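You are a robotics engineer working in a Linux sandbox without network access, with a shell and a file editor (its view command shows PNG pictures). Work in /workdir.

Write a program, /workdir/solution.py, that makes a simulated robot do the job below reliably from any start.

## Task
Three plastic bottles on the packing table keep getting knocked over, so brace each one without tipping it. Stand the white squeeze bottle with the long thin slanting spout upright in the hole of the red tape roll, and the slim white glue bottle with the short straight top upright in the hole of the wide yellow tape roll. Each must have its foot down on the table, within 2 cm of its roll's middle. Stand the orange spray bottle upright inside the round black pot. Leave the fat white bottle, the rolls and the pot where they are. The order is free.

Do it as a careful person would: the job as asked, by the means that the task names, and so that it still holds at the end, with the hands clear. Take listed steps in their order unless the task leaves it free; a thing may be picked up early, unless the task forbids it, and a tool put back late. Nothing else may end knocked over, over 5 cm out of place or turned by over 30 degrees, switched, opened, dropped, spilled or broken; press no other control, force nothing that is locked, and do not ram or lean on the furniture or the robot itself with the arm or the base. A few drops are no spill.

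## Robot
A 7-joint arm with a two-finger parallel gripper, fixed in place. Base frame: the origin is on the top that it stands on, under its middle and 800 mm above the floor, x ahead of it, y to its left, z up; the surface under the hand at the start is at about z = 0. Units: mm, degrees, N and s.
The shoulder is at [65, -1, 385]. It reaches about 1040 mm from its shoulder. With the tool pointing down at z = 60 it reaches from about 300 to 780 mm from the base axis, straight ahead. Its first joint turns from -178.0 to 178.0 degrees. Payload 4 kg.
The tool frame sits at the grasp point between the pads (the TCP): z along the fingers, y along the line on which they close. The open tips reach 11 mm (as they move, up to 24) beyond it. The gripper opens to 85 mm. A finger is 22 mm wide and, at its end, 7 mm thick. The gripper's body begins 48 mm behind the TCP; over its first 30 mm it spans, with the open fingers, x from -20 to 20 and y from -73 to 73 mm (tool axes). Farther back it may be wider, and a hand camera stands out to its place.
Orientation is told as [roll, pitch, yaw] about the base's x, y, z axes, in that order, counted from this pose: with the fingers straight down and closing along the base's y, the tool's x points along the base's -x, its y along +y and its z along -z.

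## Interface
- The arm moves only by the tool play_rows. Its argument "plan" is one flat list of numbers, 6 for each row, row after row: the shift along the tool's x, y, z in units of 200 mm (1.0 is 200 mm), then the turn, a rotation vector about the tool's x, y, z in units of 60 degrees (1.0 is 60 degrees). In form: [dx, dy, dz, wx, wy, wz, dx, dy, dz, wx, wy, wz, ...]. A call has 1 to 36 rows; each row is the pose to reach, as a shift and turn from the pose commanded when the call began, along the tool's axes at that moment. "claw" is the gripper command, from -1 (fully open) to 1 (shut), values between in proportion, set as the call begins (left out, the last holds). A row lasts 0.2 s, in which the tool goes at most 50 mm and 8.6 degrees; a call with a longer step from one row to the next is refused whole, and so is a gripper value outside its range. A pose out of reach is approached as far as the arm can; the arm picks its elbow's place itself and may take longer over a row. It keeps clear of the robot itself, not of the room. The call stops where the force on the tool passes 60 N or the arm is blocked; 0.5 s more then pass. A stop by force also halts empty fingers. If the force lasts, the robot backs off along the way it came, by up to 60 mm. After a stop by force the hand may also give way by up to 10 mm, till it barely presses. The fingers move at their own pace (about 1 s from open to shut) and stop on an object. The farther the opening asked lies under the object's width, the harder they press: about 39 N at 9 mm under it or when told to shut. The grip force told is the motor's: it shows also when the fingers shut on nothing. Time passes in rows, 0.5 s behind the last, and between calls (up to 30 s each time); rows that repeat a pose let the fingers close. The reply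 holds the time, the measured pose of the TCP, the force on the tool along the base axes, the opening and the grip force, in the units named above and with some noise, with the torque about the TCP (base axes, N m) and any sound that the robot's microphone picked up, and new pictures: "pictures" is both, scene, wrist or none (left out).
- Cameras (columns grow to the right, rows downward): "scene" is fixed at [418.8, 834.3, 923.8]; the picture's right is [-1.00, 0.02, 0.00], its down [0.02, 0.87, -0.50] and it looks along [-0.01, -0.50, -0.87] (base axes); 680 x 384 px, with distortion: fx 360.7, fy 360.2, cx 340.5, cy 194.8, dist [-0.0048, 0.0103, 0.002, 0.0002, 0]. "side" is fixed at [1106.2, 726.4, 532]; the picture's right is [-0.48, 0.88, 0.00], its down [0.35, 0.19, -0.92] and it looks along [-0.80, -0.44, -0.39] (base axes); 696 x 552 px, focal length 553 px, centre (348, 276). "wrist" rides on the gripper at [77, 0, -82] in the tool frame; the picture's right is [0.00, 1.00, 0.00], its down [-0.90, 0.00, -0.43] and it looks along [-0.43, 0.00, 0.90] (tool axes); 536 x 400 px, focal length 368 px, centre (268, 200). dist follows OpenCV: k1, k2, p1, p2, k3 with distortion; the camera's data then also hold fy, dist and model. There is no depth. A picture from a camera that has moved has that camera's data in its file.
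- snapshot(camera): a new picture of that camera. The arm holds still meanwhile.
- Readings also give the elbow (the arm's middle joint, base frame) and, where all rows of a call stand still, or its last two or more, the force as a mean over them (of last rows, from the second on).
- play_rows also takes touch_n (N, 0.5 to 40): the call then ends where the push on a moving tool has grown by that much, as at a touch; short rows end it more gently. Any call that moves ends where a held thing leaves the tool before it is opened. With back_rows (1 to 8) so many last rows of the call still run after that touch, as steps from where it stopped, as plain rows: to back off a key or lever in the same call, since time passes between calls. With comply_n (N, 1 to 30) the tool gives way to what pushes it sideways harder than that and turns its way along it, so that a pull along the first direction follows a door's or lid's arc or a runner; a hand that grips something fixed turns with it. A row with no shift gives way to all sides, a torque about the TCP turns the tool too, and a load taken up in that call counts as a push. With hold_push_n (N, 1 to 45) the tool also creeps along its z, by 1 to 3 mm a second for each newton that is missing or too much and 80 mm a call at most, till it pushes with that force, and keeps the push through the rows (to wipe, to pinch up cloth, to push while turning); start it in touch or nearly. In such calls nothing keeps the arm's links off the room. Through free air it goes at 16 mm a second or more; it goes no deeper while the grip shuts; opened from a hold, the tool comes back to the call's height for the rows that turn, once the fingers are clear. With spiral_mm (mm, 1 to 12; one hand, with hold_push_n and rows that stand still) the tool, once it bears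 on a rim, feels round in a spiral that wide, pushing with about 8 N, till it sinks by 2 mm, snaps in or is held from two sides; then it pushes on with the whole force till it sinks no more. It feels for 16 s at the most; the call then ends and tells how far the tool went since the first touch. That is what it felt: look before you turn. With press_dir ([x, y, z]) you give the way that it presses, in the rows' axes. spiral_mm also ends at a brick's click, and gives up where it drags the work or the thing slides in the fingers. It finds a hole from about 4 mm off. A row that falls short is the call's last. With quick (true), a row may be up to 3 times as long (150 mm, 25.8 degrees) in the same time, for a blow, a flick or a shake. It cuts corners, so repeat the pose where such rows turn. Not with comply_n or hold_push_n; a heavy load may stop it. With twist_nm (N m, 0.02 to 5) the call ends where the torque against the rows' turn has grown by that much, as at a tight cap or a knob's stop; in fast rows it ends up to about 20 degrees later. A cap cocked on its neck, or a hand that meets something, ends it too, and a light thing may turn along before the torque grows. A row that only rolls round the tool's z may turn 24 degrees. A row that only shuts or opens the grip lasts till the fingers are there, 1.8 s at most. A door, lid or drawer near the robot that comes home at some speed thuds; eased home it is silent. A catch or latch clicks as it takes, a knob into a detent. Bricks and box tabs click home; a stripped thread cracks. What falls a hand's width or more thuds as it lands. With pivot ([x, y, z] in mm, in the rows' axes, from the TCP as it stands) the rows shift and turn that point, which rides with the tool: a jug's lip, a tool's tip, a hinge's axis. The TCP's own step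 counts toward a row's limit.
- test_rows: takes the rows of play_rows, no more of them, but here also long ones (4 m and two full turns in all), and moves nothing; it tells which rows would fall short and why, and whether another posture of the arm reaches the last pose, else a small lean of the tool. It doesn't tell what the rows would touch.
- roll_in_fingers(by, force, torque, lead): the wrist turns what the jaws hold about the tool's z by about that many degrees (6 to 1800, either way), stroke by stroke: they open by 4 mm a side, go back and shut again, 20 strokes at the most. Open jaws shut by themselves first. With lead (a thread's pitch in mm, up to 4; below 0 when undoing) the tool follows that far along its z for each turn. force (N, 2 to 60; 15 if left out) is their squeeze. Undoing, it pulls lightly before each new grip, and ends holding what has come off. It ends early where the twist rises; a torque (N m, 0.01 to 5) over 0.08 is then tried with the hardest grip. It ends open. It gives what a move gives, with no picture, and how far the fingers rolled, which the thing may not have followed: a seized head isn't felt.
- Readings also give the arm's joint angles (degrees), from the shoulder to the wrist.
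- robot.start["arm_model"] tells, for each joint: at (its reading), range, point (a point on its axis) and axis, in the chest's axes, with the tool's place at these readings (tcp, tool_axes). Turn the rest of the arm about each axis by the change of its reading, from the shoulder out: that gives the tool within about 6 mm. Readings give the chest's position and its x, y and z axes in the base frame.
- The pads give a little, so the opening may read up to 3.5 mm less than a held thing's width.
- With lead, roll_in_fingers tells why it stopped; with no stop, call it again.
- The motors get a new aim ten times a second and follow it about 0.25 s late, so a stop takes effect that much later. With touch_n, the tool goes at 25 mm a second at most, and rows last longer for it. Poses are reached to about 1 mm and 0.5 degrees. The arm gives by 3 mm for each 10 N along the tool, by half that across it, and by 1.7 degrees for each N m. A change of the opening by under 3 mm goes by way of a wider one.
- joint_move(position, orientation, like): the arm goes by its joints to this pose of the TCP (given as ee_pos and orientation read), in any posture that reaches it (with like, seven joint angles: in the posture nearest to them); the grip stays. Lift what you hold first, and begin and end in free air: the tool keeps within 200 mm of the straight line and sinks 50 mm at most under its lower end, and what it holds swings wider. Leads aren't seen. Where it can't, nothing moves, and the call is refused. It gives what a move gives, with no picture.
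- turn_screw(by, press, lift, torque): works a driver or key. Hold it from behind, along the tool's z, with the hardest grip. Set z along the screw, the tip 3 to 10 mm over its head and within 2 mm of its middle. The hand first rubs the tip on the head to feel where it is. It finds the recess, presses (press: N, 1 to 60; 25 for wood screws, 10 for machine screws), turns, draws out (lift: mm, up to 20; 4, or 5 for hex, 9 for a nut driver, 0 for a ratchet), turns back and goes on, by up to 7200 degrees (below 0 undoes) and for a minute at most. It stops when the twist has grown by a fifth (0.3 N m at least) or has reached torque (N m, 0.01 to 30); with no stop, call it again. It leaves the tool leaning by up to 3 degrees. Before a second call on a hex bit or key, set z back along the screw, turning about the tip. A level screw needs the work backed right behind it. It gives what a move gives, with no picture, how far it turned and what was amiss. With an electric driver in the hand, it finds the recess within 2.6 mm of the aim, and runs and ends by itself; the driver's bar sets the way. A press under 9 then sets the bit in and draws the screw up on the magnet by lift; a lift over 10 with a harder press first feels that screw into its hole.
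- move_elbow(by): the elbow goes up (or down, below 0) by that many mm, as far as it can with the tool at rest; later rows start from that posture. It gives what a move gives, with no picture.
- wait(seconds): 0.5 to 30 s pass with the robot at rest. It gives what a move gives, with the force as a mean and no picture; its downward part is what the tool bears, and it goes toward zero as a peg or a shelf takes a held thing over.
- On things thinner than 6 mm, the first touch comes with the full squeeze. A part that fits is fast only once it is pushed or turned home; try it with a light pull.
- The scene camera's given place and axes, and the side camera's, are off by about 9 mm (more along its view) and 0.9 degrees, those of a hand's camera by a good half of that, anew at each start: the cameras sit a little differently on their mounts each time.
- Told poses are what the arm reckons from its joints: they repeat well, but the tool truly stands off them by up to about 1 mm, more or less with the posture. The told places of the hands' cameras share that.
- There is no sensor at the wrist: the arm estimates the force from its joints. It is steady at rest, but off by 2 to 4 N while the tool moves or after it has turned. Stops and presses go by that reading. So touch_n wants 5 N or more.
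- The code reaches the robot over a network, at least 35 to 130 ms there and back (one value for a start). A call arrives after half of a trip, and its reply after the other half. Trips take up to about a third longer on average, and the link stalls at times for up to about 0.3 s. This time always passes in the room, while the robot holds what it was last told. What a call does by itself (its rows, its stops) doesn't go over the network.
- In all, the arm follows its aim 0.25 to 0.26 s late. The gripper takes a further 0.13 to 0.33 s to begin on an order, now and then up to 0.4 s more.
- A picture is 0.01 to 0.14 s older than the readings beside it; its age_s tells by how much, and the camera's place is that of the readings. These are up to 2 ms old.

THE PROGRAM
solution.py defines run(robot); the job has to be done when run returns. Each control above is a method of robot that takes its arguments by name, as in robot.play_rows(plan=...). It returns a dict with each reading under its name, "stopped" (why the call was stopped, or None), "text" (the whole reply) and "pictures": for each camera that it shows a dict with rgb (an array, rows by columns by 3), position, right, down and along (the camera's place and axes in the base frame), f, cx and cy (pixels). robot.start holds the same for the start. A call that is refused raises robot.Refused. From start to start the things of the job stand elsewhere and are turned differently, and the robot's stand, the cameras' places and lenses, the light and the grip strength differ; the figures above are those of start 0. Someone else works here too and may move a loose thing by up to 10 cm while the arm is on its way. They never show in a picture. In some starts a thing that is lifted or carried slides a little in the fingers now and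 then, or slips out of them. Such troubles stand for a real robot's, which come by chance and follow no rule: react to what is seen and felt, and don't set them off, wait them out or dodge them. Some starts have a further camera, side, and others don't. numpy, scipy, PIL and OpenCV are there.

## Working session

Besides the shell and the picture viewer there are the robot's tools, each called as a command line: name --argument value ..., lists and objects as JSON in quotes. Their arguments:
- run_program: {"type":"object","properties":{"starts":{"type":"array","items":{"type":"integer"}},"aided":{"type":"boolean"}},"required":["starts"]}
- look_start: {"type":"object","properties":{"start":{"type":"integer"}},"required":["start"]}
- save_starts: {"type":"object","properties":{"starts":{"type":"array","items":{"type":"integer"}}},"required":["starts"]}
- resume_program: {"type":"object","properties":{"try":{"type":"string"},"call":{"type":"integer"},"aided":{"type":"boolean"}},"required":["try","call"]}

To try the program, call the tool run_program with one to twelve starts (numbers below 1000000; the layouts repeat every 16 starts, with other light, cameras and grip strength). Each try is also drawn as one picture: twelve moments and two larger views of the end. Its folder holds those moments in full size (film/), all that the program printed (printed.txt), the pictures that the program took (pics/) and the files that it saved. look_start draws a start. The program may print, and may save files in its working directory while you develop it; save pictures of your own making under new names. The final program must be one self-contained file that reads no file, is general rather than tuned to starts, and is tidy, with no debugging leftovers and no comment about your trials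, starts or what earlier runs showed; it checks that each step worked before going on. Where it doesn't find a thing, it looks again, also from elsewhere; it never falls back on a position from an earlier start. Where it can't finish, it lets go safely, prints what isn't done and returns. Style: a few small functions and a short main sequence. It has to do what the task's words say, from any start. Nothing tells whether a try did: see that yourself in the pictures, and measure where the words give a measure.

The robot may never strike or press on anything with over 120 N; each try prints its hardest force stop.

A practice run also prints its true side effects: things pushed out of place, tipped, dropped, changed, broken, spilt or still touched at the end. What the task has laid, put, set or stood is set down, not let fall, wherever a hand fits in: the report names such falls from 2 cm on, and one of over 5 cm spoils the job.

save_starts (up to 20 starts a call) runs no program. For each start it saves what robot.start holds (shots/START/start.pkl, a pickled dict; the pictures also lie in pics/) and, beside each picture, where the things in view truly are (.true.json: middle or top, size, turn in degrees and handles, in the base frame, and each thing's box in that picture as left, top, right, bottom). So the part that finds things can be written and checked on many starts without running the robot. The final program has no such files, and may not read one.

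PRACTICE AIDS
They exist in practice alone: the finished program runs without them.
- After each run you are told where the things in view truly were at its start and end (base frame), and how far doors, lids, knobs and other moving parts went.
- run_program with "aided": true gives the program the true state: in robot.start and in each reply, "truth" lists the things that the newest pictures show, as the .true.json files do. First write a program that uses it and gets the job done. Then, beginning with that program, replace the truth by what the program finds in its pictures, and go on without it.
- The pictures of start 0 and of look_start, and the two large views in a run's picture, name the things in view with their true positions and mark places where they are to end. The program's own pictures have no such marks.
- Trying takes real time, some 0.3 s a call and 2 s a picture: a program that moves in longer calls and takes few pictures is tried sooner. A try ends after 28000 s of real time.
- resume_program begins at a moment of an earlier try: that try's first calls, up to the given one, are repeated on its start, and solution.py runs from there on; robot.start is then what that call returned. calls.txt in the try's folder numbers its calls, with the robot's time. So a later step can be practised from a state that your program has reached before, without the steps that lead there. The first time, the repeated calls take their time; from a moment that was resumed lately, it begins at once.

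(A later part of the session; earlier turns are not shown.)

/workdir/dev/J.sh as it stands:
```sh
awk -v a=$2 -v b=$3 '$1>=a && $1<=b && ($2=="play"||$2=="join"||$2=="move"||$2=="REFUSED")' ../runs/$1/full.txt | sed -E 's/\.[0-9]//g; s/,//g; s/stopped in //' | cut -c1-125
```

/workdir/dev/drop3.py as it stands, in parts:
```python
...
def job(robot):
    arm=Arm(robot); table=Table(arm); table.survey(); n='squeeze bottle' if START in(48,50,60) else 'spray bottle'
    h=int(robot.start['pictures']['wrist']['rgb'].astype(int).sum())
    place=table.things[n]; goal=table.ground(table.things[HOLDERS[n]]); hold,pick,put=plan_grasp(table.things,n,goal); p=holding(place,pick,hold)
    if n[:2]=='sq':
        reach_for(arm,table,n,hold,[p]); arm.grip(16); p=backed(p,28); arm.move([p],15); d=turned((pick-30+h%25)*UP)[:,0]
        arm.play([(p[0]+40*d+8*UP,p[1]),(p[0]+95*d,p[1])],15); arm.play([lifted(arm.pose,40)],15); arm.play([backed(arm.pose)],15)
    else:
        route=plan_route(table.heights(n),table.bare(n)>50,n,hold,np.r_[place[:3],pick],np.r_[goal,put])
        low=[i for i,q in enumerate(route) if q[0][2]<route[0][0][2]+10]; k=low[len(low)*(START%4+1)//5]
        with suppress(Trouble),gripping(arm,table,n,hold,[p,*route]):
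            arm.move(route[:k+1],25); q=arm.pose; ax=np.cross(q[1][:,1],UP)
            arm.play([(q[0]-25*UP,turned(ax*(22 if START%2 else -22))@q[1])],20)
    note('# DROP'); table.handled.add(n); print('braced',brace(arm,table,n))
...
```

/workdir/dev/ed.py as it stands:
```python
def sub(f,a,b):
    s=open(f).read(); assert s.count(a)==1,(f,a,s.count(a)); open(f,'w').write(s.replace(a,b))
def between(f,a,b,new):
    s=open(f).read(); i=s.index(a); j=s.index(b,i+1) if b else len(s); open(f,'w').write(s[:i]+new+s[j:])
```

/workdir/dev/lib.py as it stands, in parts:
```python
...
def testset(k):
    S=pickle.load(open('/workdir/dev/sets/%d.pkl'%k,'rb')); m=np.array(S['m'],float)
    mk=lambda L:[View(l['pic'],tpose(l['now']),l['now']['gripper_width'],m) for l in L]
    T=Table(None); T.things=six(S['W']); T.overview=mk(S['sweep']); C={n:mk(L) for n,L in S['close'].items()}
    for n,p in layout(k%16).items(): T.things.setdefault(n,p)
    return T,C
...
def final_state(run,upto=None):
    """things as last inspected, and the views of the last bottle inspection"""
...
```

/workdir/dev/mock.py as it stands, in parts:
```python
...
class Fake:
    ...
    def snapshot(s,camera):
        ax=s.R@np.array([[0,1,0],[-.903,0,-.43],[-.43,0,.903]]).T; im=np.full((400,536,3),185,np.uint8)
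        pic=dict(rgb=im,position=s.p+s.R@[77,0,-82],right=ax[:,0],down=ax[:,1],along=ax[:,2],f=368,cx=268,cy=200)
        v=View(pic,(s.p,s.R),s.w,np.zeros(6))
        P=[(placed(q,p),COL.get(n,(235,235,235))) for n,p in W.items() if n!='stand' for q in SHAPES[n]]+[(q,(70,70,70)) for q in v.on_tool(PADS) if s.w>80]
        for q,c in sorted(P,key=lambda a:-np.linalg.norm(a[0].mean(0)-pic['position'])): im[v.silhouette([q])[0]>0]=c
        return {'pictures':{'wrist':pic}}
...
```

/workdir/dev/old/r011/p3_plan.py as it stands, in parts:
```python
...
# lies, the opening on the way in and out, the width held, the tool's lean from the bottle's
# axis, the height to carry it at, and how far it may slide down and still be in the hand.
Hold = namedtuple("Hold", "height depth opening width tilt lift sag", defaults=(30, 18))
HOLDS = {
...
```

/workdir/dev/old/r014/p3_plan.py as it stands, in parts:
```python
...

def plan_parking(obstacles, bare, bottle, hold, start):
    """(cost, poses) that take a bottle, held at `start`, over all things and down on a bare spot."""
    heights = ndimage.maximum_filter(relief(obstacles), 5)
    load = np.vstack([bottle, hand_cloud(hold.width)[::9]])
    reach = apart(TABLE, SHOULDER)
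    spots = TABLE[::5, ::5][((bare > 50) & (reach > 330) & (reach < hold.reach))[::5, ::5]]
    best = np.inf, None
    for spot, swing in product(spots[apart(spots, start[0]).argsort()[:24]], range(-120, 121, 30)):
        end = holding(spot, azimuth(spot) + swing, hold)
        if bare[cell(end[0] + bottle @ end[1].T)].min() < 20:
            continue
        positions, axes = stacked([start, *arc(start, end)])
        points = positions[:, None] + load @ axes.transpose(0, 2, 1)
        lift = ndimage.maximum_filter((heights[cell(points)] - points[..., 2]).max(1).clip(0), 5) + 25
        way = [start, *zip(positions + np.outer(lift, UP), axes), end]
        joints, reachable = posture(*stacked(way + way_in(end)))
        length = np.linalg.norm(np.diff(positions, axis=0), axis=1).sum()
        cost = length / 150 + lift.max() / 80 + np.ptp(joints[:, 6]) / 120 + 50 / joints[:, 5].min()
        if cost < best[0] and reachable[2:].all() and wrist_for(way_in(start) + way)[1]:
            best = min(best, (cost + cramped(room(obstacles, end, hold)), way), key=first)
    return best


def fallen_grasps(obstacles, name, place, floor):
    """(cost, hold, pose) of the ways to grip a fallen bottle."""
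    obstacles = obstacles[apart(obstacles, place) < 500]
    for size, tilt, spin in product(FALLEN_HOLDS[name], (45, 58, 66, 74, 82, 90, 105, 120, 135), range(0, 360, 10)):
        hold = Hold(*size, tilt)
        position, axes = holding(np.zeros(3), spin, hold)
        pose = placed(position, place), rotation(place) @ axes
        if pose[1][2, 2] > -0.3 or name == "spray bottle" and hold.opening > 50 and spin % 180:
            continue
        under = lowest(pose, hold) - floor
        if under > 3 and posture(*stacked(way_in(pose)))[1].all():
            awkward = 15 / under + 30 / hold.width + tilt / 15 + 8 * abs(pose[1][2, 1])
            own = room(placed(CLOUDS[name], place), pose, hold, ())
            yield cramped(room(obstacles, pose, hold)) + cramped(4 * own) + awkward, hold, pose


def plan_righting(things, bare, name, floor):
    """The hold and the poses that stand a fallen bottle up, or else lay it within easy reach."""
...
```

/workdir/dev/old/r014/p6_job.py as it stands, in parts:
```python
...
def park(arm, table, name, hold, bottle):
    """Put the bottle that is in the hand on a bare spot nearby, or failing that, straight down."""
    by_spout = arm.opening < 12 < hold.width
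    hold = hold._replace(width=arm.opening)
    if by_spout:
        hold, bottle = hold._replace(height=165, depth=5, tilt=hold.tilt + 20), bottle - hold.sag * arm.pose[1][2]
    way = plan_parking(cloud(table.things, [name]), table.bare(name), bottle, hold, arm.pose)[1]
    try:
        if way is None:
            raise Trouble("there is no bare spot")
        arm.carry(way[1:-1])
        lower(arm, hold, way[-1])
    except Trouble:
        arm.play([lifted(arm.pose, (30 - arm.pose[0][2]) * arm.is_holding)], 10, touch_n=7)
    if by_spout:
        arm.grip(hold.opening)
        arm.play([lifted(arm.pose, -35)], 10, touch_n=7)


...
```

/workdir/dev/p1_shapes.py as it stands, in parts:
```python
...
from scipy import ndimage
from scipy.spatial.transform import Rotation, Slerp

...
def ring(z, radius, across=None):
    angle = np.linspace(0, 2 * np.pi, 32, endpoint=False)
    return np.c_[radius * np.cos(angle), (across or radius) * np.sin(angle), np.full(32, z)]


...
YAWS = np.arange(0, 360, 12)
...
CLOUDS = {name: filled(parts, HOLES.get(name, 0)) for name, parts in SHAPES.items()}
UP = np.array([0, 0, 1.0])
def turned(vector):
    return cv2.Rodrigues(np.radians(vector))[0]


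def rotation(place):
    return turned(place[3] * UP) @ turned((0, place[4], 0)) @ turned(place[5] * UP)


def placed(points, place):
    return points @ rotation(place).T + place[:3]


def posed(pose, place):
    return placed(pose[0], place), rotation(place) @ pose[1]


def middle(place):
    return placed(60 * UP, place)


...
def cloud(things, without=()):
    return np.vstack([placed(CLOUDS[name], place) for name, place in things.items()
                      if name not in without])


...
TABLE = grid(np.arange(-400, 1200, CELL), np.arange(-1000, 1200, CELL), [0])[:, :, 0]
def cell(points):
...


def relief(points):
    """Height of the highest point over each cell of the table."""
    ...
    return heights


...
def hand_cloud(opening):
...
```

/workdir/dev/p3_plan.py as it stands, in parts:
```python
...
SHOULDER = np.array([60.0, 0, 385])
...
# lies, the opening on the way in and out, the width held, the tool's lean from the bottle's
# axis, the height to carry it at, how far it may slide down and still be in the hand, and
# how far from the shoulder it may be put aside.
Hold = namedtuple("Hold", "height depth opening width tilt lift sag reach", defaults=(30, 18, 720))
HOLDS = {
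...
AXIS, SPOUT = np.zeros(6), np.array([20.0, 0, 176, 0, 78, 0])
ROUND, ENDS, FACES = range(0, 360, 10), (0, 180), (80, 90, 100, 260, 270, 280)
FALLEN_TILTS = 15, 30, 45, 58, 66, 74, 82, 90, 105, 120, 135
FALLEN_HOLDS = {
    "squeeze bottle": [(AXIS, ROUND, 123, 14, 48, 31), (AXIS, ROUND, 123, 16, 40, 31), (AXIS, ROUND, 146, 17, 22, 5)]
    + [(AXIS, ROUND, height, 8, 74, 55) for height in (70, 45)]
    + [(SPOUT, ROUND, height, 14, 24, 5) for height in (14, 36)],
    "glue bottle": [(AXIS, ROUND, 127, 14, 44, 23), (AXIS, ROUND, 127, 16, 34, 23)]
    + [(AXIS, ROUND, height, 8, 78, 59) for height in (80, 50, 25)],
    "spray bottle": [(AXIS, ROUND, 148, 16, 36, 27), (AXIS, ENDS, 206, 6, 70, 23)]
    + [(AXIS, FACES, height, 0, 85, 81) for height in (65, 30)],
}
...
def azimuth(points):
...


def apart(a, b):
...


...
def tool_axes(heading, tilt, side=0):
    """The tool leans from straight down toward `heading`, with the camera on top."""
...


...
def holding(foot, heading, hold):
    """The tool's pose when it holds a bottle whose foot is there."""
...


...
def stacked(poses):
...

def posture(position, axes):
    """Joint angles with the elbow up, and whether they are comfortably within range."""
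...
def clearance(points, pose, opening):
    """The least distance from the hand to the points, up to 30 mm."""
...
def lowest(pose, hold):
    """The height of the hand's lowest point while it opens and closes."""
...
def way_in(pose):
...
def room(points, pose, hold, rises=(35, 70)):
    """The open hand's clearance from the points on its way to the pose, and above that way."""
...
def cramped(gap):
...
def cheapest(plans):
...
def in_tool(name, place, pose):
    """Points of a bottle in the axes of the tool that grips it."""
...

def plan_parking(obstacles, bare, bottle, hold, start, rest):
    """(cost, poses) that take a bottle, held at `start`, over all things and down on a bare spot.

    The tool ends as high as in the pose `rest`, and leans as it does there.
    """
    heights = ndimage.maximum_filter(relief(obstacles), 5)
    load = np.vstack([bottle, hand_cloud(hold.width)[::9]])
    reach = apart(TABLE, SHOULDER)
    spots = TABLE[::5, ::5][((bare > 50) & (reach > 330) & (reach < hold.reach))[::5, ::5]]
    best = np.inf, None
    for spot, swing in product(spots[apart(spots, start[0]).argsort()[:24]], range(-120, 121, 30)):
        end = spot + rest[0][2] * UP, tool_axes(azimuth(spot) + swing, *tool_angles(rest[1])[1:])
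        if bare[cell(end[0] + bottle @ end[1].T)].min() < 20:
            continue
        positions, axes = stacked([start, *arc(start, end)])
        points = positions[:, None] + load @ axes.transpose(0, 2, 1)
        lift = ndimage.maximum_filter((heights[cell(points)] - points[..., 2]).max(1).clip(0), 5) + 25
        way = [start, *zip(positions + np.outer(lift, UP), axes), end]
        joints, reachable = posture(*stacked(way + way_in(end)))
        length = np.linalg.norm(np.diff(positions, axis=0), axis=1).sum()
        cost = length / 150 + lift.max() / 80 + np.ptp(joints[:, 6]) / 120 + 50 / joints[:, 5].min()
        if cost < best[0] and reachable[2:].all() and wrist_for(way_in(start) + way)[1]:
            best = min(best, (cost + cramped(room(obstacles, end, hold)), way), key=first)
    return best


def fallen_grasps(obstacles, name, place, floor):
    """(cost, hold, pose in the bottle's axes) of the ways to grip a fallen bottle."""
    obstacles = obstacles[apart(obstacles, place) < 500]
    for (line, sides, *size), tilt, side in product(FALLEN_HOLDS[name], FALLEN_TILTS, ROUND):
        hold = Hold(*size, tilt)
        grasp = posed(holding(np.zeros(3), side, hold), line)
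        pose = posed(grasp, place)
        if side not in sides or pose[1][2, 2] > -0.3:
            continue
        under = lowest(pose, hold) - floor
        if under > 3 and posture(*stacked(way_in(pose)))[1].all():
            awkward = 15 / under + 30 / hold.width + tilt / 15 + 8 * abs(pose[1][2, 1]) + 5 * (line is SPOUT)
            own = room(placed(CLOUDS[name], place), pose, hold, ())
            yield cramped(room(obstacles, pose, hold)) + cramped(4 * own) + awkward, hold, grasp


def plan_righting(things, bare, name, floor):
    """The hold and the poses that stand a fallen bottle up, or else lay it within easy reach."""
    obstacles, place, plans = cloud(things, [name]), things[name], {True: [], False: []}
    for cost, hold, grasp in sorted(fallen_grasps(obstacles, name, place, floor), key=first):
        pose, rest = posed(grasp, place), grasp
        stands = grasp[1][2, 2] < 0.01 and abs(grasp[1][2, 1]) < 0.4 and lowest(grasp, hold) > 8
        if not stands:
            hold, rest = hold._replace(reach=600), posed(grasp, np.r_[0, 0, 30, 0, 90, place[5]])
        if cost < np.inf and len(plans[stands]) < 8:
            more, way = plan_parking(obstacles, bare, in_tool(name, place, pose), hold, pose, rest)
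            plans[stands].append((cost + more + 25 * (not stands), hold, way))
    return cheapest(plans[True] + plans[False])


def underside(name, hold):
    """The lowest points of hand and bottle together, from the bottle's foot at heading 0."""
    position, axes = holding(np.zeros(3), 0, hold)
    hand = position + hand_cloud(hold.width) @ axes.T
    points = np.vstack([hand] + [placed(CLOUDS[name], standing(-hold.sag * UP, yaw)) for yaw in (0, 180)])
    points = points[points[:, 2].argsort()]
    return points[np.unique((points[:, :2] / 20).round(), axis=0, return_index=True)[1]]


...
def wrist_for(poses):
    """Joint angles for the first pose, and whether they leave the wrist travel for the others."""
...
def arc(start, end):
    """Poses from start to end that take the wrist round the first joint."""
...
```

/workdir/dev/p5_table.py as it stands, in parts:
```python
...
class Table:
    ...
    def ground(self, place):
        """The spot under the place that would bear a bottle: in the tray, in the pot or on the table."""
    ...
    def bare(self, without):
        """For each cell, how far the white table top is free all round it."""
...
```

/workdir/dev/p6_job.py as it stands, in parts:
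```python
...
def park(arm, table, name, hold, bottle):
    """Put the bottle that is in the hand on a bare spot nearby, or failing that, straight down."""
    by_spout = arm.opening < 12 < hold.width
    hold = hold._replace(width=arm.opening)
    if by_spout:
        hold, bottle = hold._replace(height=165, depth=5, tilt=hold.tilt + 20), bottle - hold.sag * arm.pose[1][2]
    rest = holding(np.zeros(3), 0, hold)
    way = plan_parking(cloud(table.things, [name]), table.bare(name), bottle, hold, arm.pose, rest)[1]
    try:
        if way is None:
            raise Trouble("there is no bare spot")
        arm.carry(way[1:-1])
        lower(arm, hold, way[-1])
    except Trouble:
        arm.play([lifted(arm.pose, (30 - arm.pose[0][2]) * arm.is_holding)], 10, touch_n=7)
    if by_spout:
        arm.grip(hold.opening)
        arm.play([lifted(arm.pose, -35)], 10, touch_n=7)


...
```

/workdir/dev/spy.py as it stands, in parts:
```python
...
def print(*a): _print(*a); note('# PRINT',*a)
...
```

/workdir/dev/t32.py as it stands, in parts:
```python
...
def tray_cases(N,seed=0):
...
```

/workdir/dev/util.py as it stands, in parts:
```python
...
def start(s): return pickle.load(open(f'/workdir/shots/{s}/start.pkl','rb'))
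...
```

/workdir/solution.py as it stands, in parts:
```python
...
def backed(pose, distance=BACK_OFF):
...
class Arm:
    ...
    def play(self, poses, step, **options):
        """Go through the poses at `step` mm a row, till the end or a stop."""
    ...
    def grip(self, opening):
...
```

```bash
cd /workdir/dev; export OMP_NUM_THREADS=1 OPENBLAS_NUM_THREADS=1; python - <<'E'
from ed import *
f='p3_plan.py'
sub(f,'''# axis, the height to carry it at, how far it may slide down and still be in the hand, and
# how far from the shoulder it may be put aside.
Hold = namedtuple("Hold", "height depth opening width tilt lift sag reach", defaults=(30, 18, 720))''','''# axis, the height to carry it at, and how far it may slide down and still be in the hand.
Hold = namedtuple("Hold", "height depth opening width tilt lift sag", defaults=(30, 18))''')
sub(f,'for height in (80, 50, 25)]','for height in (80, 50)]')
sub(f,'''(AXIS, ENDS, 206, 6, 70, 23)]
    + [(AXIS, FACES, height, 0, 85, 81) for height in (65, 30)],''','''(AXIS, ENDS, 206, 6, 70, 23), (AXIS, FACES, 72, 0, 85, 81)],''')
between(f,'def plan_parking','def fallen_grasps','''def plan_parking(obstacles, bare, bottle, hold, start):
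    """(cost, poses) that take a bottle, held at `start`, over all things and stand it on a bare spot."""
    heights = ndimage.maximum_filter(relief(obstacles), 5)
    load = np.vstack([bottle, hand_cloud(hold.width)[::9]])
    reach = apart(TABLE, SHOULDER)
    spots = TABLE[::5, ::5][((bare > 50) & (reach > 330) & (reach < 720))[::5, ::5]]
    best = np.inf, None
    for spot, swing in product(spots[apart(spots, start[0]).argsort()[:24]], range(-120, 121, 30)):
        end = holding(spot, azimuth(spot) + swing, hold)
        positions, axes = stacked([start, *arc(start, end)])
        points = positions[:, None] + load @ axes.transpose(0, 2, 1)
        below = heights[cell(positions[:, None] + ring(0, 30))].max(1)
        if_dangling = (below + hold.height - positions[:, 2]) * (below > 0)
        lift = np.maximum((heights[cell(points)] - points[..., 2]).max(1), if_dangling)
        lift = ndimage.maximum_filter(lift.clip(0), 5) + 25
        way = [start, *zip(positions + np.outer(lift, UP), axes), end]
        joints, reachable = posture(*stacked(way + way_in(end)))
        length = np.linalg.norm(np.diff(positions, axis=0), axis=1).sum()
        cost = length / 150 + lift.max() / 80 + np.ptp(joints[:, 6]) / 120 + 50 / joints[:, 5].min()
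        if cost < best[0] and reachable[2:].all() and wrist_for(way_in(start) + way)[1]:
            best = min(best, (cost + cramped(room(obstacles, end, hold)), way), key=first)
    return best


def plan_tug(obstacles, bare, bottle, hold, start):
    """(cost, poses) that draw a lying bottle along the ground, to more room and easier reach."""
    nearest, best = KDTree(obstacles), (np.inf, None)
    for heading, length, turn in product(YAWS[::2], (50, 90, 140), (0, -40, 40)):
        shift = length * tool_axes(heading, 90)[:, 2]
        way = [(start[0] + part * shift, turned(part * turn * UP) @ start[1]) for part in np.linspace(0, 1, 7)]
        points = np.array([position + bottle[::5] @ axes.T for position, axes in way])
        gaps = nearest.query(points, distance_upper_bound=60)[0].min(1).clip(0, 60)
        cost = abs(apart(way[-1][0], SHOULDER) - 540) / 15 - gaps[-1] / 5 + 15 * (bare[cell(points[-1])] == 0).mean()
        if cost < best[0] and gaps.min() > min(gaps[0], 12) - 3 and posture(*stacked(way + way_in(way[-1])))[1].all():
            gap = min(room(obstacles, way[-1], hold), *(clearance(obstacles, pose, hold.width) for pose in way))
            best = min(best, (cost + cramped(gap) + abs(turn) / 20, way), key=first)
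    return best


''')
between(f,'def plan_righting','def underside','''def plan_righting(things, bare, name, floor):
    """The hold and the poses that stand a fallen bottle up, or else draw it to where that is easier."""
    obstacles, place, plans = cloud(things, [name]), things[name], []
    grasps = sorted((option for option in fallen_grasps(obstacles, name, place, floor) if option[0] < np.inf), key=first)
    level = [(cost, hold, grasp) for cost, hold, grasp in grasps
             if hold.height > 40 and hold.tilt <= 90 and lowest(grasp, hold) > 8]
    for planner, options, penalty in ((plan_parking, level, 0), (plan_tug, grasps, 100)):
        for cost, hold, grasp in options[:8]:
            pose = posed(grasp, place)
            more, way = planner(obstacles, bare, in_tool(name, place, pose), hold, pose)
            plans.append((cost + more + penalty, hold, way))
    return cheapest(plans)


''')
# tell from fallen_grasps itself whether the hold can stand the bottle up
between(f,'def fallen_grasps','def underside','''def fallen_grasps(obstacles, name, place, floor):
    """(cost, hold, pose, whether it can stand the bottle up) of the ways to grip a fallen bottle."""
    obstacles = obstacles[apart(obstacles, place) < 500]
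    for (line, sides, *size), tilt, side in product(FALLEN_HOLDS[name], FALLEN_TILTS, ROUND):
        hold = Hold(*size, tilt)
        upright = holding(np.zeros(3), side, hold)
        pose = posed(posed(upright, line), place)
        if side not in sides or pose[1][2, 2] > -0.3:
            continue
        under = lowest(pose, hold) - floor
        if under > 3 and posture(*stacked(way_in(pose)))[1].all():
            own = room(placed(CLOUDS[name], place), pose, hold, ())
            awkward = 15 / under + 30 / hold.width + tilt / 15 + 8 * abs(pose[1][2, 1])
            cost = cramped(room(obstacles, pose, hold)) + cramped(4 * own) + awkward
            if cost < np.inf:
                yield cost, hold, pose, line is AXIS and tilt <= 90 and lowest(upright, hold) > 8


def plan_righting(things, bare, name, floor):
    """The hold and the poses that stand a fallen bottle up, or else draw it to where that is easier."""
    obstacles, plans = cloud(things, [name]), []
    grasps = sorted(fallen_grasps(obstacles, name, things[name], floor), key=first)
    raising = [grasp for grasp in grasps if grasp[3]]
    for planner, options, penalty in ((plan_parking, raising, 0), (plan_tug, grasps, 100)):
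        for cost, hold, pose, _ in options[:8]:
            more, way = planner(obstacles, bare, in_tool(name, things[name], pose), hold, pose)
            plans.append((cost + more + penalty, hold, way))
    return cheapest(plans)


''')
sub('p1_shapes.py','from scipy.spatial.transform','from scipy.spatial import KDTree\nfrom scipy.spatial.transform')
sub('p6_job.py','''    rest = holding(np.zeros(3), 0, hold)
    way = plan_parking(cloud(table.things, [name]), table.bare(name), bottle, hold, arm.pose, rest)[1]
''','''    way = plan_parking(cloud(table.things, [name]), table.bare(name), bottle, hold, arm.pose)[1]
''')
E
cat t24.py; cat > t36.py <<'E'
from t32 import *
def solve(T,n,steps=3):
    o=[]
    for _ in range(steps):
        p=T.things[n]
        try: h,way=plan_righting(T.things,T.bare(n),n,T.ground(middle(p))[2])
        except Impasse: return o+['NONE']
        R=way[-1][1]@way[0][1].T
        if (R@rotation(p))[2,2]>.99: return o+['stand%d/%d z%d'%(h.height,h.tilt,max(q[0][2] for q in way))]
        a=np.degrees(np.arctan2(R[1,0],R[0,0])); T.things[n]=np.r_[way[-1][0]+R@(p[:3]-way[0][0]),p[3]+a,p[4:]]
        o.append('tug%d %s %d'%(h.height,(way[-1][0]-way[0][0])[:2].round().astype(int),round(a)))
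    return o+['LOOP']
if __name__=='__main__':
  if sys.argv[1]=='a':
    for run,n,upto in [('016_start%d'%k,'squeeze bottle',None) for k in(48,50,51,60)]+[('017_start48','squeeze bottle',110),('017_start60','squeeze bottle',105),('011_start17','squeeze bottle',135),('013_start44','spray bottle',150),('013_start46','spray bottle',236),('013_start35','spray bottle',348),('013_start35','spray bottle',188),('017_start67','spray bottle',None),('017_start65','spray bottle',102)]:
        T=final_state('../runs/'+run,upto); t=time.time(); f='/tmp/%s%s.npy'%(run,upto)
        if os.path.exists(f): T.things[n]=np.load(f)
        if 't17' in run: T.things[n]=np.array([564,869,36,303,88,110.])
        print(run,solve(T,n),'%.0fs'%(time.time()-t),flush=True)
  else:
    n='squeeze bottle'; SETS={k%16:k for k in (100,101,102,110,16,17,18,19,23,27,28)}
    for L,W in tray_cases(32):
        if L in SETS: T,C=testset(SETS[L]); T.things[n]=W[n]; print(L,*solve(T,n),end=' | ',flush=True)
E
(timeout 560 python t36.py b > t36.out 2>&1 &) ; timeout 560 python t36.py a; sleep 20; cat t36.out
```

```text
from t23 import *
from scipy.spatial import cKDTree
out=[]
for k in map(int,sys.argv[1:]):
    T,C=testset(k); W=T.things; rng=np.random.default_rng(k)
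    green=seen_as(T.overview,TABLE,GREEN)
    for n,h in HOLDERS.items():
        goal=W[h][:3]; hold,pick,put=plan_grasp(W,n,goal); tree=cKDTree(cloud(W,[n]))
        r=plan_route(T.heights(n),T.bare(n)>50,n,hold,np.r_[W[n][:3],pick],np.r_[goal,put])
        def free(p): c=placed(CLOUDS[n],p); return tree.query(c,distance_upper_bound=10)[0].min()>3.5 and green[cell(c)].mean()<.2
        for j in range(3):
            while True:
                s=r[rng.integers(len(r))][0]; y=rng.uniform(0,360); s=s+turned(y*UP)[:,0]*rng.uniform(60,130)
                p=leaning(ROUGH.get(n,n),T.ground(s),y,90); p[5]=rng.choice([90,270]) if n[:2]=='sp' else rng.uniform(66,294)
                if free(p): break
            if n[:2]!='sp':
                d=standing(turned(y*UP)[:,1]*rng.choice([-2,2]))
                for i in range(rng.integers(0,60)):
                    if free(p+d): p=p+d
            W[n]=p; s,_=tell(T,n); print(k,n[:2],p.round().astype(int).tolist(),s,flush=True)
        W[n]=standing(goal,0)
016_start48 ['tug36 [ -9 -90] -40', 'stand123/66 z334'] 14s
016_start50 ['tug36 [ -9 -90] -40', 'stand146/82 z346'] 10s
016_start51 ['NONE'] 2s
016_start60 ['tug36 [50  0] 0', 'stand123/82 z299'] 13s
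017_start48 ['stand146/82 z334'] 50s
017_start60 ['stand146/82 z306'] 51s
011_start17 ['tug14 [ 33 -37] 0', 'stand123/74 z324'] 6s
013_start44 ['NONE'] 1s
013_start46 ['tug72 [-9 90] 40', 'stand72/90 z292'] 7s
013_start35 ['tug72 [  94 -104] 0', 'stand72/82 z208'] 15s
013_start35 ['tug148 [-88 -19] 0', 'stand148/90 z305'] 36s
017_start67 ['stand148/90 z299'] 3s
017_start65 ['stand72/90 z106'] 6s
0 stand123/66 z338 | 1 NONE | 2 NONE | 3 stand123/66 z345 | 4 stand123/66 z311 | 5 stand123/82 z313 | 6 stand123/74 z318 | 7 stand123/66 z280 | 11 stand123/66 z335 | 12 stand146/90 z404 | 14 tug36 [ 15 -48] 0 stand123/58 z321 | 0 stand123/82 z295 | 1 tug36 [ 33 -37] 0 stand123/74 z379 | 2 NONE | 3 NONE | 4 stand123/66 z291 | 5 stand123/58 z328 | 6 stand123/66 z281 | 
```

```bash
cd /workdir/dev; export OMP_NUM_THREADS=1 OPENBLAS_NUM_THREADS=1; sed -i '/del FALLEN_HOLDS/d; s/(22 if START%2 else -22)/(27 if START%2 else -27)/' drop3.py; cat p[1-9]_*.py spy.py drop3.py > ../solution.py; timeout 550 python mock.py 5 2>&1 | tail -3
```

```text
braced True
mock end 390 [(241, 0), (0, 0), (300, 0)]
```

run_program --starts '[48,50,60,64,65,66,67,74,77]' --aided true

```text
start 48: the program ran to its end; ended at 1004 s after 236 calls; force stops 0; side effects: none; picture: runs/018_start48/film.png
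truly, at the start (base frame, mm): wash bottle middle [454.0, 670.0, 102.0], turned 5.0 degrees; packing table middle [1053.0, 545.0, -400.0], turned -135.0 degrees; glue bottle middle [767.0, 197.0, 68.0], turned 61.0 degrees; small spray bottle middle [612.0, 169.0, 112.0], turned 133.0 degrees; slop pot top [198.0, 247.0, 4.0], turned -120.0 degrees; tape roll middle [231.0, 405.0, 24.0], turned -135.0 degrees; slop pot middle [198.0, 247.0, 50.0], turned -120.0 degrees
truly, at the end (base frame, mm): wash bottle middle [212.0, 396.0, 94.0], turned 26.0 degrees; packing table middle [1053.0, 545.0, -400.0], turned -135.0 degrees; glue bottle middle [767.0, 197.0, 68.0], turned 61.0 degrees; small spray bottle middle [612.0, 169.0, 112.0], turned 133.0 degrees; slop pot top [198.0, 247.0, 4.0], turned -120.0 degrees; slop pot middle [198.0, 247.0, 50.0], turned -120.0 degrees; tape roll middle [231.0, 405.0, 24.0], turned -135.0 degrees; hand coder middle [404.0, 148.0, 103.0], turned -135.0 degrees
truly, parts that move: small spray bottle trigger turns from 0 (shut) to 20 (open) degrees: -0 at the start, -0 to -0 on the way, -0 at the end
braced True

start 50: the program ran to its end; ended at 943 s after 213 calls; force stops 0; side effects: none; picture: runs/018_start50/film.png
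truly, at the start (base frame, mm): wash bottle middle [524.0, 670.0, 102.0], turned 5.0 degrees; packing table middle [1124.0, 544.0, -400.0], turned -135.0 degrees; glue bottle middle [630.0, 54.0, 68.0], turned 156.0 degrees; small spray bottle middle [920.0, 243.0, 112.0], turned 101.0 degrees; hand coder middle [474.0, 148.0, 103.0], turned -135.0 degrees; tape roll middle [556.0, 254.0, 24.0], turned -135.0 degrees; slop pot middle [252.0, 444.0, 50.0], turned -79.0 degrees; alcohol bottle middle [580.0, 580.0, 103.0], turned -135.0 degrees; roll of packing tape middle [750.0, 264.0, 25.0], turned -135.0 degrees
truly, at the end (base frame, mm): wash bottle middle [544.0, 239.0, 94.0], turned 47.0 degrees; packing table middle [1124.0, 544.0, -400.0], turned -135.0 degrees; glue bottle middle [630.0, 54.0, 68.0], turned 156.0 degrees; small spray bottle middle [920.0, 243.0, 112.0], turned 101.0 degrees; hand coder middle [474.0, 148.0, 103.0], turned -135.0 degrees; slop pot middle [252.0, 444.0, 50.0], turned -79.0 degrees; tape roll middle [556.0, 254.0, 24.0], turned -135.0 degrees; alcohol bottle middle [585.0, 576.0, 103.0], turned -139.0 degrees
truly, parts that move: small spray bottle trigger turns from 0 (shut) to 20 (open) degrees: -0 at the start, -0 to -0 on the way, -0 at the end
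braced True

start 60: the program ran to its end; ended at 1201 s after 251 calls; force stops 0; side effects: wash bottle tipped; picture: runs/018_start60/film.png
truly, at the start (base frame, mm): wash bottle middle [489.0, 635.0, 102.0], turned 5.0 degrees; packing table middle [1089.0, 509.0, -400.0], turned -135.0 degrees; glue bottle middle [752.0, 157.0, 68.0], turned 166.0 degrees; small spray bottle middle [857.0, 348.0, 112.0], turned 62.0 degrees; slop pot top [385.0, 405.0, 4.0], turned -113.0 degrees; slop pot middle [385.0, 405.0, 50.0], turned -113.0 degrees; tape roll middle [267.0, 200.0, 24.0], turned -135.0 degrees; hand coder middle [439.0, 113.0, 103.0], turned -135.0 degrees; alcohol bottle middle [544.0, 545.0, 103.0], turned -135.0 degrees; roll of packing tape middle [545.0, 199.0, 25.0], turned -135.0 degrees; sorting tray middle [619.0, 541.0, 58.0], turned -135.0 degrees
truly, at the end (base frame, mm): wash bottle middle [588.0, 598.0, 55.0], turned 62.0 degrees; packing table middle [1089.0, 509.0, -400.0], turned -135.0 degrees; glue bottle middle [752.0, 157.0, 68.0], turned 166.0 degrees; small spray bottle middle [857.0, 348.0, 112.0], turned 62.0 degrees; alcohol bottle middle [561.0, 530.0, 103.0], turned -148.0 degrees; sorting tray middle [619.0, 541.0, 58.0], turned -135.0 degrees; small spray bottle trigger middle [842.0, 321.0, 180.0], turned to -0.0 degrees (shut 0.0, open 20.0); slop pot middle [385.0, 405.0, 50.0], turned -113.0 degrees; sorting tray middle [817.0, 725.0, 58.0], turned -135.0 degrees; roll of packing tape middle [545.0, 199.0, 25.0], turned -135.0 degrees; hand coder middle [439.0, 113.0, 103.0], turned -135.0 degrees
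truly, parts that move: small spray bottle trigger turns from 0 (shut) to 20 (open) degrees: -0 at the start, -0 to -0 on the way, -0 at the end
squeeze bottle: stopped in row 4: the held thing left the tool
CAP

start 64: the program ran to its end; ended at 809 s after 194 calls; force stops 0; side effects: hand coder tipped; hand coder was pushed out of place; picture: runs/018_start64/film.png
truly, at the start (base frame, mm): wash bottle middle [454.0, 670.0, 102.0], turned 5.0 degrees; packing table middle [1054.0, 544.0, -400.0], turned -135.0 degrees; glue bottle middle [767.0, 197.0, 68.0], turned 61.0 degrees; small spray bottle middle [612.0, 169.0, 112.0], turned 132.0 degrees; small spray bottle trigger middle [633.0, 146.0, 180.0], turned to -0.0 degrees (shut 0.0, open 20.0); hand coder middle [404.0, 148.0, 103.0], turned -135.0 degrees; coiled green belt middle [594.0, -269.0, 10.0], turned -135.0 degrees
truly, at the end (base frame, mm): wash bottle middle [454.0, 670.0, 102.0], turned 5.0 degrees; packing table middle [1054.0, 544.0, -400.0], turned -135.0 degrees; glue bottle middle [767.0, 197.0, 68.0], turned 61.0 degrees; small spray bottle middle [192.0, 253.0, 116.0], turned -47.0 degrees; small spray bottle trigger middle [171.0, 276.0, 184.0], turned to -0.0 degrees (shut 0.0, open 20.0); hand coder middle [385.0, 116.0, 72.0], turned -176.0 degrees; slop pot middle [198.0, 247.0, 50.0], turned -120.0 degrees
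truly, parts that move: small spray bottle trigger turns from 0 (shut) to 20 (open) degrees: -0 at the start, -0 to -0 on the way, -0 at the end
braced True

start 65: the program ran to its end; ended at 879 s after 207 calls; force stops 0; side effects: none; picture: runs/018_start65/film.png
truly, at the start (base frame, mm): wash bottle middle [454.0, 811.0, 102.0], turned 5.0 degrees; packing table middle [1054.0, 686.0, -400.0], turned -135.0 degrees; glue bottle middle [774.0, 78.0, 68.0], turned 125.0 degrees; small spray bottle middle [748.0, 372.0, 112.0], turned 159.0 degrees; hand coder middle [404.0, 289.0, 103.0], turned -135.0 degrees; roll of packing tape middle [462.0, 384.0, 25.0], turned -135.0 degrees; slop pot middle [199.0, 286.0, 50.0], turned -98.0 degrees; alcohol bottle middle [509.0, 721.0, 103.0], turned -135.0 degrees
truly, at the end (base frame, mm): wash bottle middle [454.0, 811.0, 102.0], turned 5.0 degrees; packing table middle [1054.0, 686.0, -400.0], turned -135.0 degrees; glue bottle middle [774.0, 78.0, 68.0], turned 125.0 degrees; small spray bottle middle [209.0, 285.0, 116.0], turned 172.0 degrees; small spray bottle trigger middle [239.0, 280.0, 184.0], turned to -0.0 degrees (shut 0.0, open 20.0); hand coder middle [404.0, 289.0, 103.0], turned -135.0 degrees; slop pot middle [199.0, 286.0, 50.0], turned -98.0 degrees; roll of packing tape middle [462.0, 384.0, 25.0], turned -135.0 degrees
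truly, parts that move: small spray bottle trigger turns from 0 (shut) to 20 (open) degrees: -0 at the start, -0 to -0 on the way, -0 at the end
spray bottle: stopped in row 4: the held thing left the tool
braced True

start 66: the program ran to its end; ended at 707 s after 165 calls; force stops 0; side effects: wide tape was pushed out of place; picture: runs/018_start66/film.png
truly, at the start (base frame, mm): wash bottle middle [524.0, 670.0, 102.0], turned 5.0 degrees; packing table middle [1124.0, 545.0, -400.0], turned -135.0 degrees; glue bottle middle [630.0, 55.0, 68.0], turned 156.0 degrees; small spray bottle middle [920.0, 243.0, 112.0], turned 101.0 degrees; slop pot top [252.0, 444.0, 4.0], turned -79.0 degrees; slop pot middle [252.0, 444.0, 50.0], turned -79.0 degrees; hand coder middle [474.0, 148.0, 103.0], turned -135.0 degrees
truly, at the end (base frame, mm): wash bottle middle [524.0, 670.0, 102.0], turned 5.0 degrees; packing table middle [1124.0, 545.0, -400.0], turned -135.0 degrees; glue bottle middle [630.0, 55.0, 68.0], turned 156.0 degrees; small spray bottle middle [253.0, 454.0, 116.0], turned -104.0 degrees; small spray bottle trigger middle [261.0, 484.0, 184.0], turned to -0.0 degrees (shut 0.0, open 20.0); slop pot middle [252.0, 444.0, 50.0], turned -79.0 degrees; hand coder middle [474.0, 148.0, 103.0], turned -135.0 degrees
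truly, parts that move: small spray bottle trigger turns from 0 (shut) to 20 (open) degrees: -0 at the start, -0 to -0 on the way, -0 at the end
braced True

start 67: the program ran to its end; ended at 1220 s after 256 calls; force stops 0; side effects: spray bottle tipped; slop pot was pushed out of place; picture: runs/018_start67/film.png
truly, at the start (base frame, mm): wash bottle middle [489.0, 705.0, 102.0], turned 5.0 degrees; packing table middle [1089.0, 580.0, -400.0], turned -135.0 degrees; glue bottle middle [958.0, 80.0, 68.0], turned -149.0 degrees; small spray bottle middle [891.0, 454.0, 112.0], turned 143.0 degrees; slop pot top [242.0, 211.0, 4.0], turned -116.0 degrees; coiled green belt middle [629.0, -233.0, 10.0], turned -135.0 degrees; hand coder middle [439.0, 183.0, 103.0], turned -135.0 degrees
truly, at the end (base frame, mm): wash bottle middle [489.0, 706.0, 102.0], turned 5.0 degrees; packing table middle [1089.0, 580.0, -400.0], turned -135.0 degrees; glue bottle middle [958.0, 80.0, 68.0], turned -149.0 degrees; small spray bottle middle [434.0, -56.0, 22.0], turned 97.0 degrees; slop pot top [153.0, 283.0, 4.0], turned -101.0 degrees; hand coder middle [439.0, 183.0, 103.0], turned -135.0 degrees; small spray bottle trigger middle [371.0, -94.0, 16.0], turned to -0.0 degrees (shut 0.0, open 20.0)
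truly, parts that move: small spray bottle trigger turns from 0 (shut) to 20 (open) degrees: -0 at the start, -0 to -0 on the way, -0 at the end
CAP

start 74: the program ran to its end; ended at 1235 s after 272 calls; force stops 0; side effects: spray bottle tipped; picture: runs/018_start74/film.png
truly, at the start (base frame, mm): wash bottle middle [454.0, 670.0, 102.0], turned 5.0 degrees; packing table middle [1054.0, 544.0, -400.0], turned -135.0 degrees; glue bottle middle [945.0, 17.0, 68.0], turned -57.0 degrees; small spray bottle middle [743.0, 349.0, 112.0], turned -67.0 degrees; hand coder middle [404.0, 148.0, 103.0], turned -135.0 degrees; small spray bottle trigger middle [731.0, 378.0, 180.0], turned to -0.0 degrees (shut 0.0, open 20.0); alcohol bottle middle [509.0, 580.0, 103.0], turned -135.0 degrees; roll of packing tape middle [538.0, 210.0, 25.0], turned -135.0 degrees; tape roll middle [313.0, 503.0, 24.0], turned -135.0 degrees; slop pot middle [184.0, 410.0, 50.0], turned -140.0 degrees; sorting tray middle [583.0, 576.0, 58.0], turned -135.0 degrees
truly, at the end (base frame, mm): wash bottle middle [454.0, 671.0, 102.0], turned 6.0 degrees; packing table middle [1054.0, 544.0, -400.0], turned -135.0 degrees; glue bottle middle [945.0, 17.0, 68.0], turned -57.0 degrees; small spray bottle middle [300.0, 27.0, 22.0], turned 29.0 degrees; small spray bottle trigger middle [306.0, -47.0, 16.0], turned to -0.0 degrees (shut 0.0, open 20.0); hand coder middle [404.0, 148.0, 103.0], turned -135.0 degrees
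truly, parts that move: small spray bottle trigger turns from 0 (shut) to 20 (open) degrees: -0 at the start, -0 to -0 on the way, -0 at the end
spray bottle: stopped in row 30: the held thing left the tool
spray bottle: stopped in row 7: the held thing left the tool
CAP

start 77: the program ran to its end; ended at 640 s after 161 calls; force stops 0; side effects: none; picture: runs/018_start77/film.png
truly, at the start (base frame, mm): wash bottle middle [454.0, 741.0, 102.0], turned 5.0 degrees; packing table middle [1053.0, 615.0, -400.0], turned -135.0 degrees; glue bottle middle [798.0, 155.0, 68.0], turned 111.0 degrees; small spray bottle middle [780.0, 298.0, 112.0], turned -19.0 degrees; hand coder middle [404.0, 219.0, 103.0], turned -135.0 degrees; tape roll middle [390.0, 552.0, 24.0], turned -135.0 degrees; roll of packing tape middle [502.0, 362.0, 25.0], turned -135.0 degrees; alcohol bottle middle [509.0, 651.0, 103.0], turned -135.0 degrees; slop pot middle [24.0, 376.0, 50.0], turned -140.0 degrees; sorting tray middle [583.0, 647.0, 58.0], turned -135.0 degrees; small spray bottle trigger middle [751.0, 308.0, 180.0], turned to -0.0 degrees (shut 0.0, open 20.0)
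truly, at the end (base frame, mm): wash bottle middle [454.0, 741.0, 102.0], turned 5.0 degrees; packing table middle [1053.0, 615.0, -400.0], turned -135.0 degrees; glue bottle middle [798.0, 155.0, 68.0], turned 111.0 degrees; small spray bottle middle [31.0, 369.0, 116.0], turned 150.0 degrees; small spray bottle trigger middle [58.0, 353.0, 184.0], turned to -0.0 degrees (shut 0.0, open 20.0); slop pot middle [24.0, 376.0, 50.0], turned -140.0 degrees
truly, parts that move: small spray bottle trigger turns from 0 (shut) to 20 (open) degrees: -0 at the start, -0 to -0 on the way, -0 at the end
braced True
```

```bash
cd /workdir/dev; cat p[1-9]_*.py spy.py > ../solution.py; python ev.py ../runs/018_start{60,64,65,66,67,74,77} | grep -v -E "surveyed|DROP|braced|REFUSED" | sed -E "s/\[\('(smal|wash)', (\[[^]]*\]).*/\2/; s/ v [0-9 ]* pic/ pic/; s/(squeeze|spray) bottle//" | grep -v -E "pic [0-9]+ $"; for k in 64:coder 66:yellow 67:pot; do grep -E "^# (inspect ${k#*:}|DROP|plan_ri)" ../runs/018_start${k%:*}/full.txt | cut -c1-58 | sed -E 's/# inspect [a-z ]*\(True, \[array\(\[//' | cut -c1-16 | tr '\n' '|'; echo; done
```

```text
== ../runs/018_start60
  373.2 95 sq [521, 634, 37, 353, 91, 191] pic 33 [614, 619, 56]
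  449.3 105 plan  ((36, 14, 24, 5, 30), [699, 593, 100, 44, 31, 17], [690, 503, 100, 4, 31, 17])
  474.1 115 SLIP [690.2, 503.6, 126.0]
  605.3 142 sq [558, 633, 36, 329, 90, 195] pic 48 [635, 581, 54]
  682.5 153 plan  ((36, 14, 24, 5, 15), [706, 520, 101, 42, 25, 16], [665, 549, 101, 42, 25, 16])
  858.2 192 sq [502, 645, 36, 335, 83, 200] pic 63 [586, 601, 54]
  933.9 202 plan  ((36, 14, 24, 5, 30), [654, 541, 119, 106, 48, -9], [682, 456, 119, 66, 48, -9])
  961.6 209 SLIP [665.2, 510.9, 116.1]
  964.8 211 PRINT : stopped in row 4: the held thing left the tool
  1107.1 236 sq [507, 647, 36, 332, 89, 200] pic 78 [588, 598, 55]
  1184.0 247 plan  ((36, 14, 24, 5, 15), [656, 537, 103, 26, 24, 21], [706, 537, 103, 26, 24, 21])
  1201.3 251 PRINT CAP
== ../runs/018_start64
  388.8 92 sp [602, 183, 36, 224, 96, 95] pic 33 [529, 100, 22]
  476.5 102 plan  ((72, 0, 85, 81, 58), [551, 133, 28, -136, -38, -5], [550, 100, 72, -78, 58, 0])
  582.7 133 sp [537, 155, 34, 283, 96, 96] pic 44 [571, 50, 23]
  679.8 144 plan  ((148, 16, 36, 27, 82), [573, 9, 35, -76, -14, -4], [692, 14, 150, -60, 82, 0])
== ../runs/018_start65
  371.5 92 sp [561, 227, 35, 56, 96, 270] pic 33 [627, 315, 22]
  463.0 103 plan  ((72, 0, 85, 81, 90), [601, 286, 27, 56, -6, 0], [600, 300, 72, 89, 90, 0])
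  497.1 115 SLIP [665.5, 343.2, 97.4]
  501.0 117 PRINT : stopped in row 4: the held thing left the tool
  556.3 129 sp [695, 333, 35, 79, 96, 270] pic 44 [723, 441, 22]
  556.3 129 plan  ((72, 0, 85, 81, 120), [709, 403, 27, 79, 24, -1], [639, 282, 27, 79, 24, -1])
  659.5 153 sp [628, 212, 35, 79, 96, 268] pic 51 [655, 320, 22]
  718.2 158 plan  ((72, 0, 85, 81, 90), [642, 282, 27, 80, -6, -12], [650, 250, 72, 83, 90, 0])
== ../runs/018_start66
  401.4 93 sp [716, 162, 34, 282, 96, 92] pic 33 [748, 55, 22]
  506.0 107 plan  ((148, 16, 36, 27, 74), [744, 11, 34, -80, -22, 12], [741, 63, 152, -56, 74, 0])
== ../runs/018_start67
  373.3 90 sp [677, 254, 33, 130, 95, 264] pic 33 [612, 344, 22]
  424.1 94 plan  ((148, 16, 36, 27, 90), [578, 365, 35, 132, -5, -16], [648, 234, 148, 83, 90, 0])
  561.2 131 sp None pic 44 [216, 132, 22]
  841.0 187 sp [314, 78, 32, 147, 94, 84] pic 65 [216, 132, 22]
  901.1 192 plan  ((72, 0, 85, 81, 120), [254, 117, 27, 146, 26, 4], [347, 13, 27, -174, 26, 4])
  1006.4 220 sp [416, 23, 31, 187, 93, 82] pic 74 [307, 1, 22]
  1067.9 226 plan  ((72, 0, 85, 81, 105), [345, 14, 27, -173, 12, 2], [473, -43, 27, -173, 12, 2])
  1175.8 254 sp [545, -35, 30, 187, 93, 84] pic 83 [434, -56, 22]
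  1219.8 256 PRINT CAP
== ../runs/018_start74
  425.3 99 sp [377, 276, 34, 8, 96, 90] pic 33 [483, 298, 22]
  516.9 111 plan  ((72, 0, 85, 81, 90), [448, 286, 27, 8, -6, 0], [700, 200, 72, 77, 90, 0])
  663.8 151 SLIP [195.8, 389.0, 346.8]
  667.9 153 PRINT : stopped in row 30: the held thing left the tool
  751.5 170 sp None pic 51 [226, 147, 22]
  837.7 201 sp [256, 255, 32, 259, 94, 266] pic 64 [226, 147, 22]
  886.2 206 plan  ((148, 16, 36, 27, 105), [233, 112, 36, -100, 10, -14], [326, 8, 36, -60, 10, -14])
  1011.8 239 sp [253, 132, 32, 299, 94, 270] pic 73 [298, 30, 22]
  1075.0 245 plan  ((148, 16, 36, 27, 74), [330, 0, 36, -60, -20, -9], [549, -235, 152, -87, 74, 0])
  1098.3 253 SLIP [383.0, -36.9, 99.8]
  1101.7 255 PRINT : stopped in row 7: the held thing left the tool
  1234.7 272 PRINT CAP
== ../runs/018_start77
  387.2 94 sp [668, 185, 26, 135, 79, 90] pic 33 [584, 257, 45]
  439.1 98 plan  ((148, 16, 36, 27, 82), [567, 287, 71, 135, 3, 0], [600, 284, 150, 89, 82, 0])
406.2, 143.4,   |# DROP|386.2, 141.7,   |# plan_righting |# inspect coder |# plan_righting |
747.1, 264.4,   |# DROP|752.8, 318.1,   |# plan_righting |
241.4, 210.2,   |# DROP|241.3, 210.8,   |# plan_righting |152.4, 282.3,   |152.4, 282.3,   |# plan_righting |152.5, 282.3,   |# plan_righting |152.6, 282.3,   |
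```

```bash
cd /workdir/dev; bash J.sh 018_start67 100 114 | tail -9; echo; bash J.sh 018_start64 107 124; echo;  bash J.sh 018_start60 110 119; cat > exp2.py <<'E'


def run(robot):
    arm = Arm(robot); ims=[]
    def show(tag):
        r=robot.snapshot(camera='wrist'); t=r.get('truth') or []; t=t.get('things',[]) if isinstance(t,dict) else t
        ims.append(r['pictures']['wrist']['rgb'][...,::-1])
        print(tag,arm.reading['ee_pos'],arm.opening,arm.reading['ft_force'],[(x['centre'],x['yaw'],x['tilt']) for x in t if x['name']=='small spray bottle'])
    show('held'); arm.grip(36); show('open')
    arm.play([backed(arm.pose,30)],15); show('back30')
    arm.play([backed(arm.pose,60)],15); show('back90')
    cv2.imwrite('seq.png',np.hstack(ims))
E
cat p[1-4]_*.py exp2.py > ../solution.py
```

```text
106 move 469 [624 277 189] [-6 71 -5 79 -80 77 151] [-2 2 -4] 28 35 
107 play 471 [647 234 190] [-11 78 -7 74 -83 84 152] [-3 2 -4] 28 36 
108 play 472 [648 233 173] [-11 81 -7 72 -83 85 153] [-3 2 -3] 28 36 
109 play 474 [648 234 148] [-11 84 -8 69 -82 85 153] [-0 0 -4] 28 35 row 5: the force on the tool changed by as much as was a
110 play 475 [648 234 148] [-12 84 -8 70 -82 84 153] [0 -0 -1] 28 35 row 2: the force on the tool changed by as much as was a
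111 play 476 [648 234 148] [-11 84 -8 70 -82 84 154] [-0 0 -0] 36 0 
112 play 478 [636 144 148] [-19 84 -5 68 -76 90 152] [0 2 -1] 36 0 
113 play 480 [636 145 368] [-20 58 -6 81 -78 91 139] [0 1 -5] 36 0 
114 join 483 [270 30 369] [-36 10 2 122 -29 84 150] [1 0 1] 37 1 

107 play 497 [550 133 28] [-2 61 -0 118 -126 38 -7] [-1 -1 -3] 85 0 
108 play 498 [550 133 28] [-2 61 -0 118 -126 38 -7] [-1 -2 -2] 79 21 
109 play 502 [494 131 195] [19 32 16 109 -35 39 -99] [-2 -2 -6] 79 21 
110 move 503 [494 131 195] [19 32 16 109 -35 39 -99] [-2 -2 -6] 79 22 
111 play 505 [478 89 197] [40 40 29 97 -4 56 -114] [-1 -2 -0] 79 21 
112 move 506 [477 89 197] [36 39 22 97 0 55 -119] [-2 -3 -1] 79 22 
113 play 508 [527 81 152] [51 60 30 86 18 61 -126] [-2 -1 2] 79 21 
114 move 509 [526 81 152] [44 58 18 85 29 64 -135] [-4 -2 1] 79 21 
115 play 510 [549 100 144] [50 66 21 79 33 69 -137] [-2 -2 1] 79 21 
116 move 511 [550 100 144] [46 65 13 79 39 71 -141] [-3 -2 1] 79 21 
117 play 512 [549 99 96] [46 70 14 78 39 69 -143] [-4 -0 2] 79 22 
118 play 514 [550 100 56] [46 75 14 74 38 68 -144] [0 -1 -5] 79 21 
119 play 515 [549 100 57] [46 75 14 75 38 67 -145] [1 0 -5] 79 22 
120 play 516 [549 100 57] [46 75 14 75 38 67 -144] [0 0 -0] 85 0 
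121 play 518 [534 174 105] [51 72 11 68 35 79 -141] [-0 1 0] 85 0 
122 play 520 [532 174 370] [52 48 14 66 38 97 -124] [0 -1 0] 85 0 
123 join 535 [315 228 369] [22 27 -3 88 -17 93 148] [2 1 -11] 85 0 

111 play 468 [698 593 99] [35 82 -3 22 -21 47 15] [-1 0 -0] 23 0 
112 play 469 [698 593 99] [36 82 -2 23 -21 46 14] [-1 0 -0] 5 29 
113 play 472 [691 517 100] [45 68 13 59 -26 20 -15] [-1 0 -0] 5 29 
114 play 473 [690 503 126] [50 65 20 62 -27 21 -24] [-1 1 -1] 0 25 
115 play 474 [690 503 126] [50 65 21 62 -27 21 -24] [-0 0 0] 0 24 row 1: the held thing left the tool; the commanded pose is 
116 play 477 [690 503 86] [49 68 19 62 -27 17 -24] [-0 -0 1] 0 25 
117 play 478 [690 503 86] [49 68 19 62 -27 17 -24] [-0 -1 1] 24 0 
118 play 480 [645 477 159] [51 56 19 76 -26 15 -23] [0 0 0] 24 0 
119 play 482 [646 477 371] [55 42 28 63 -19 43 -29] [0 0 0] 24 0 
```

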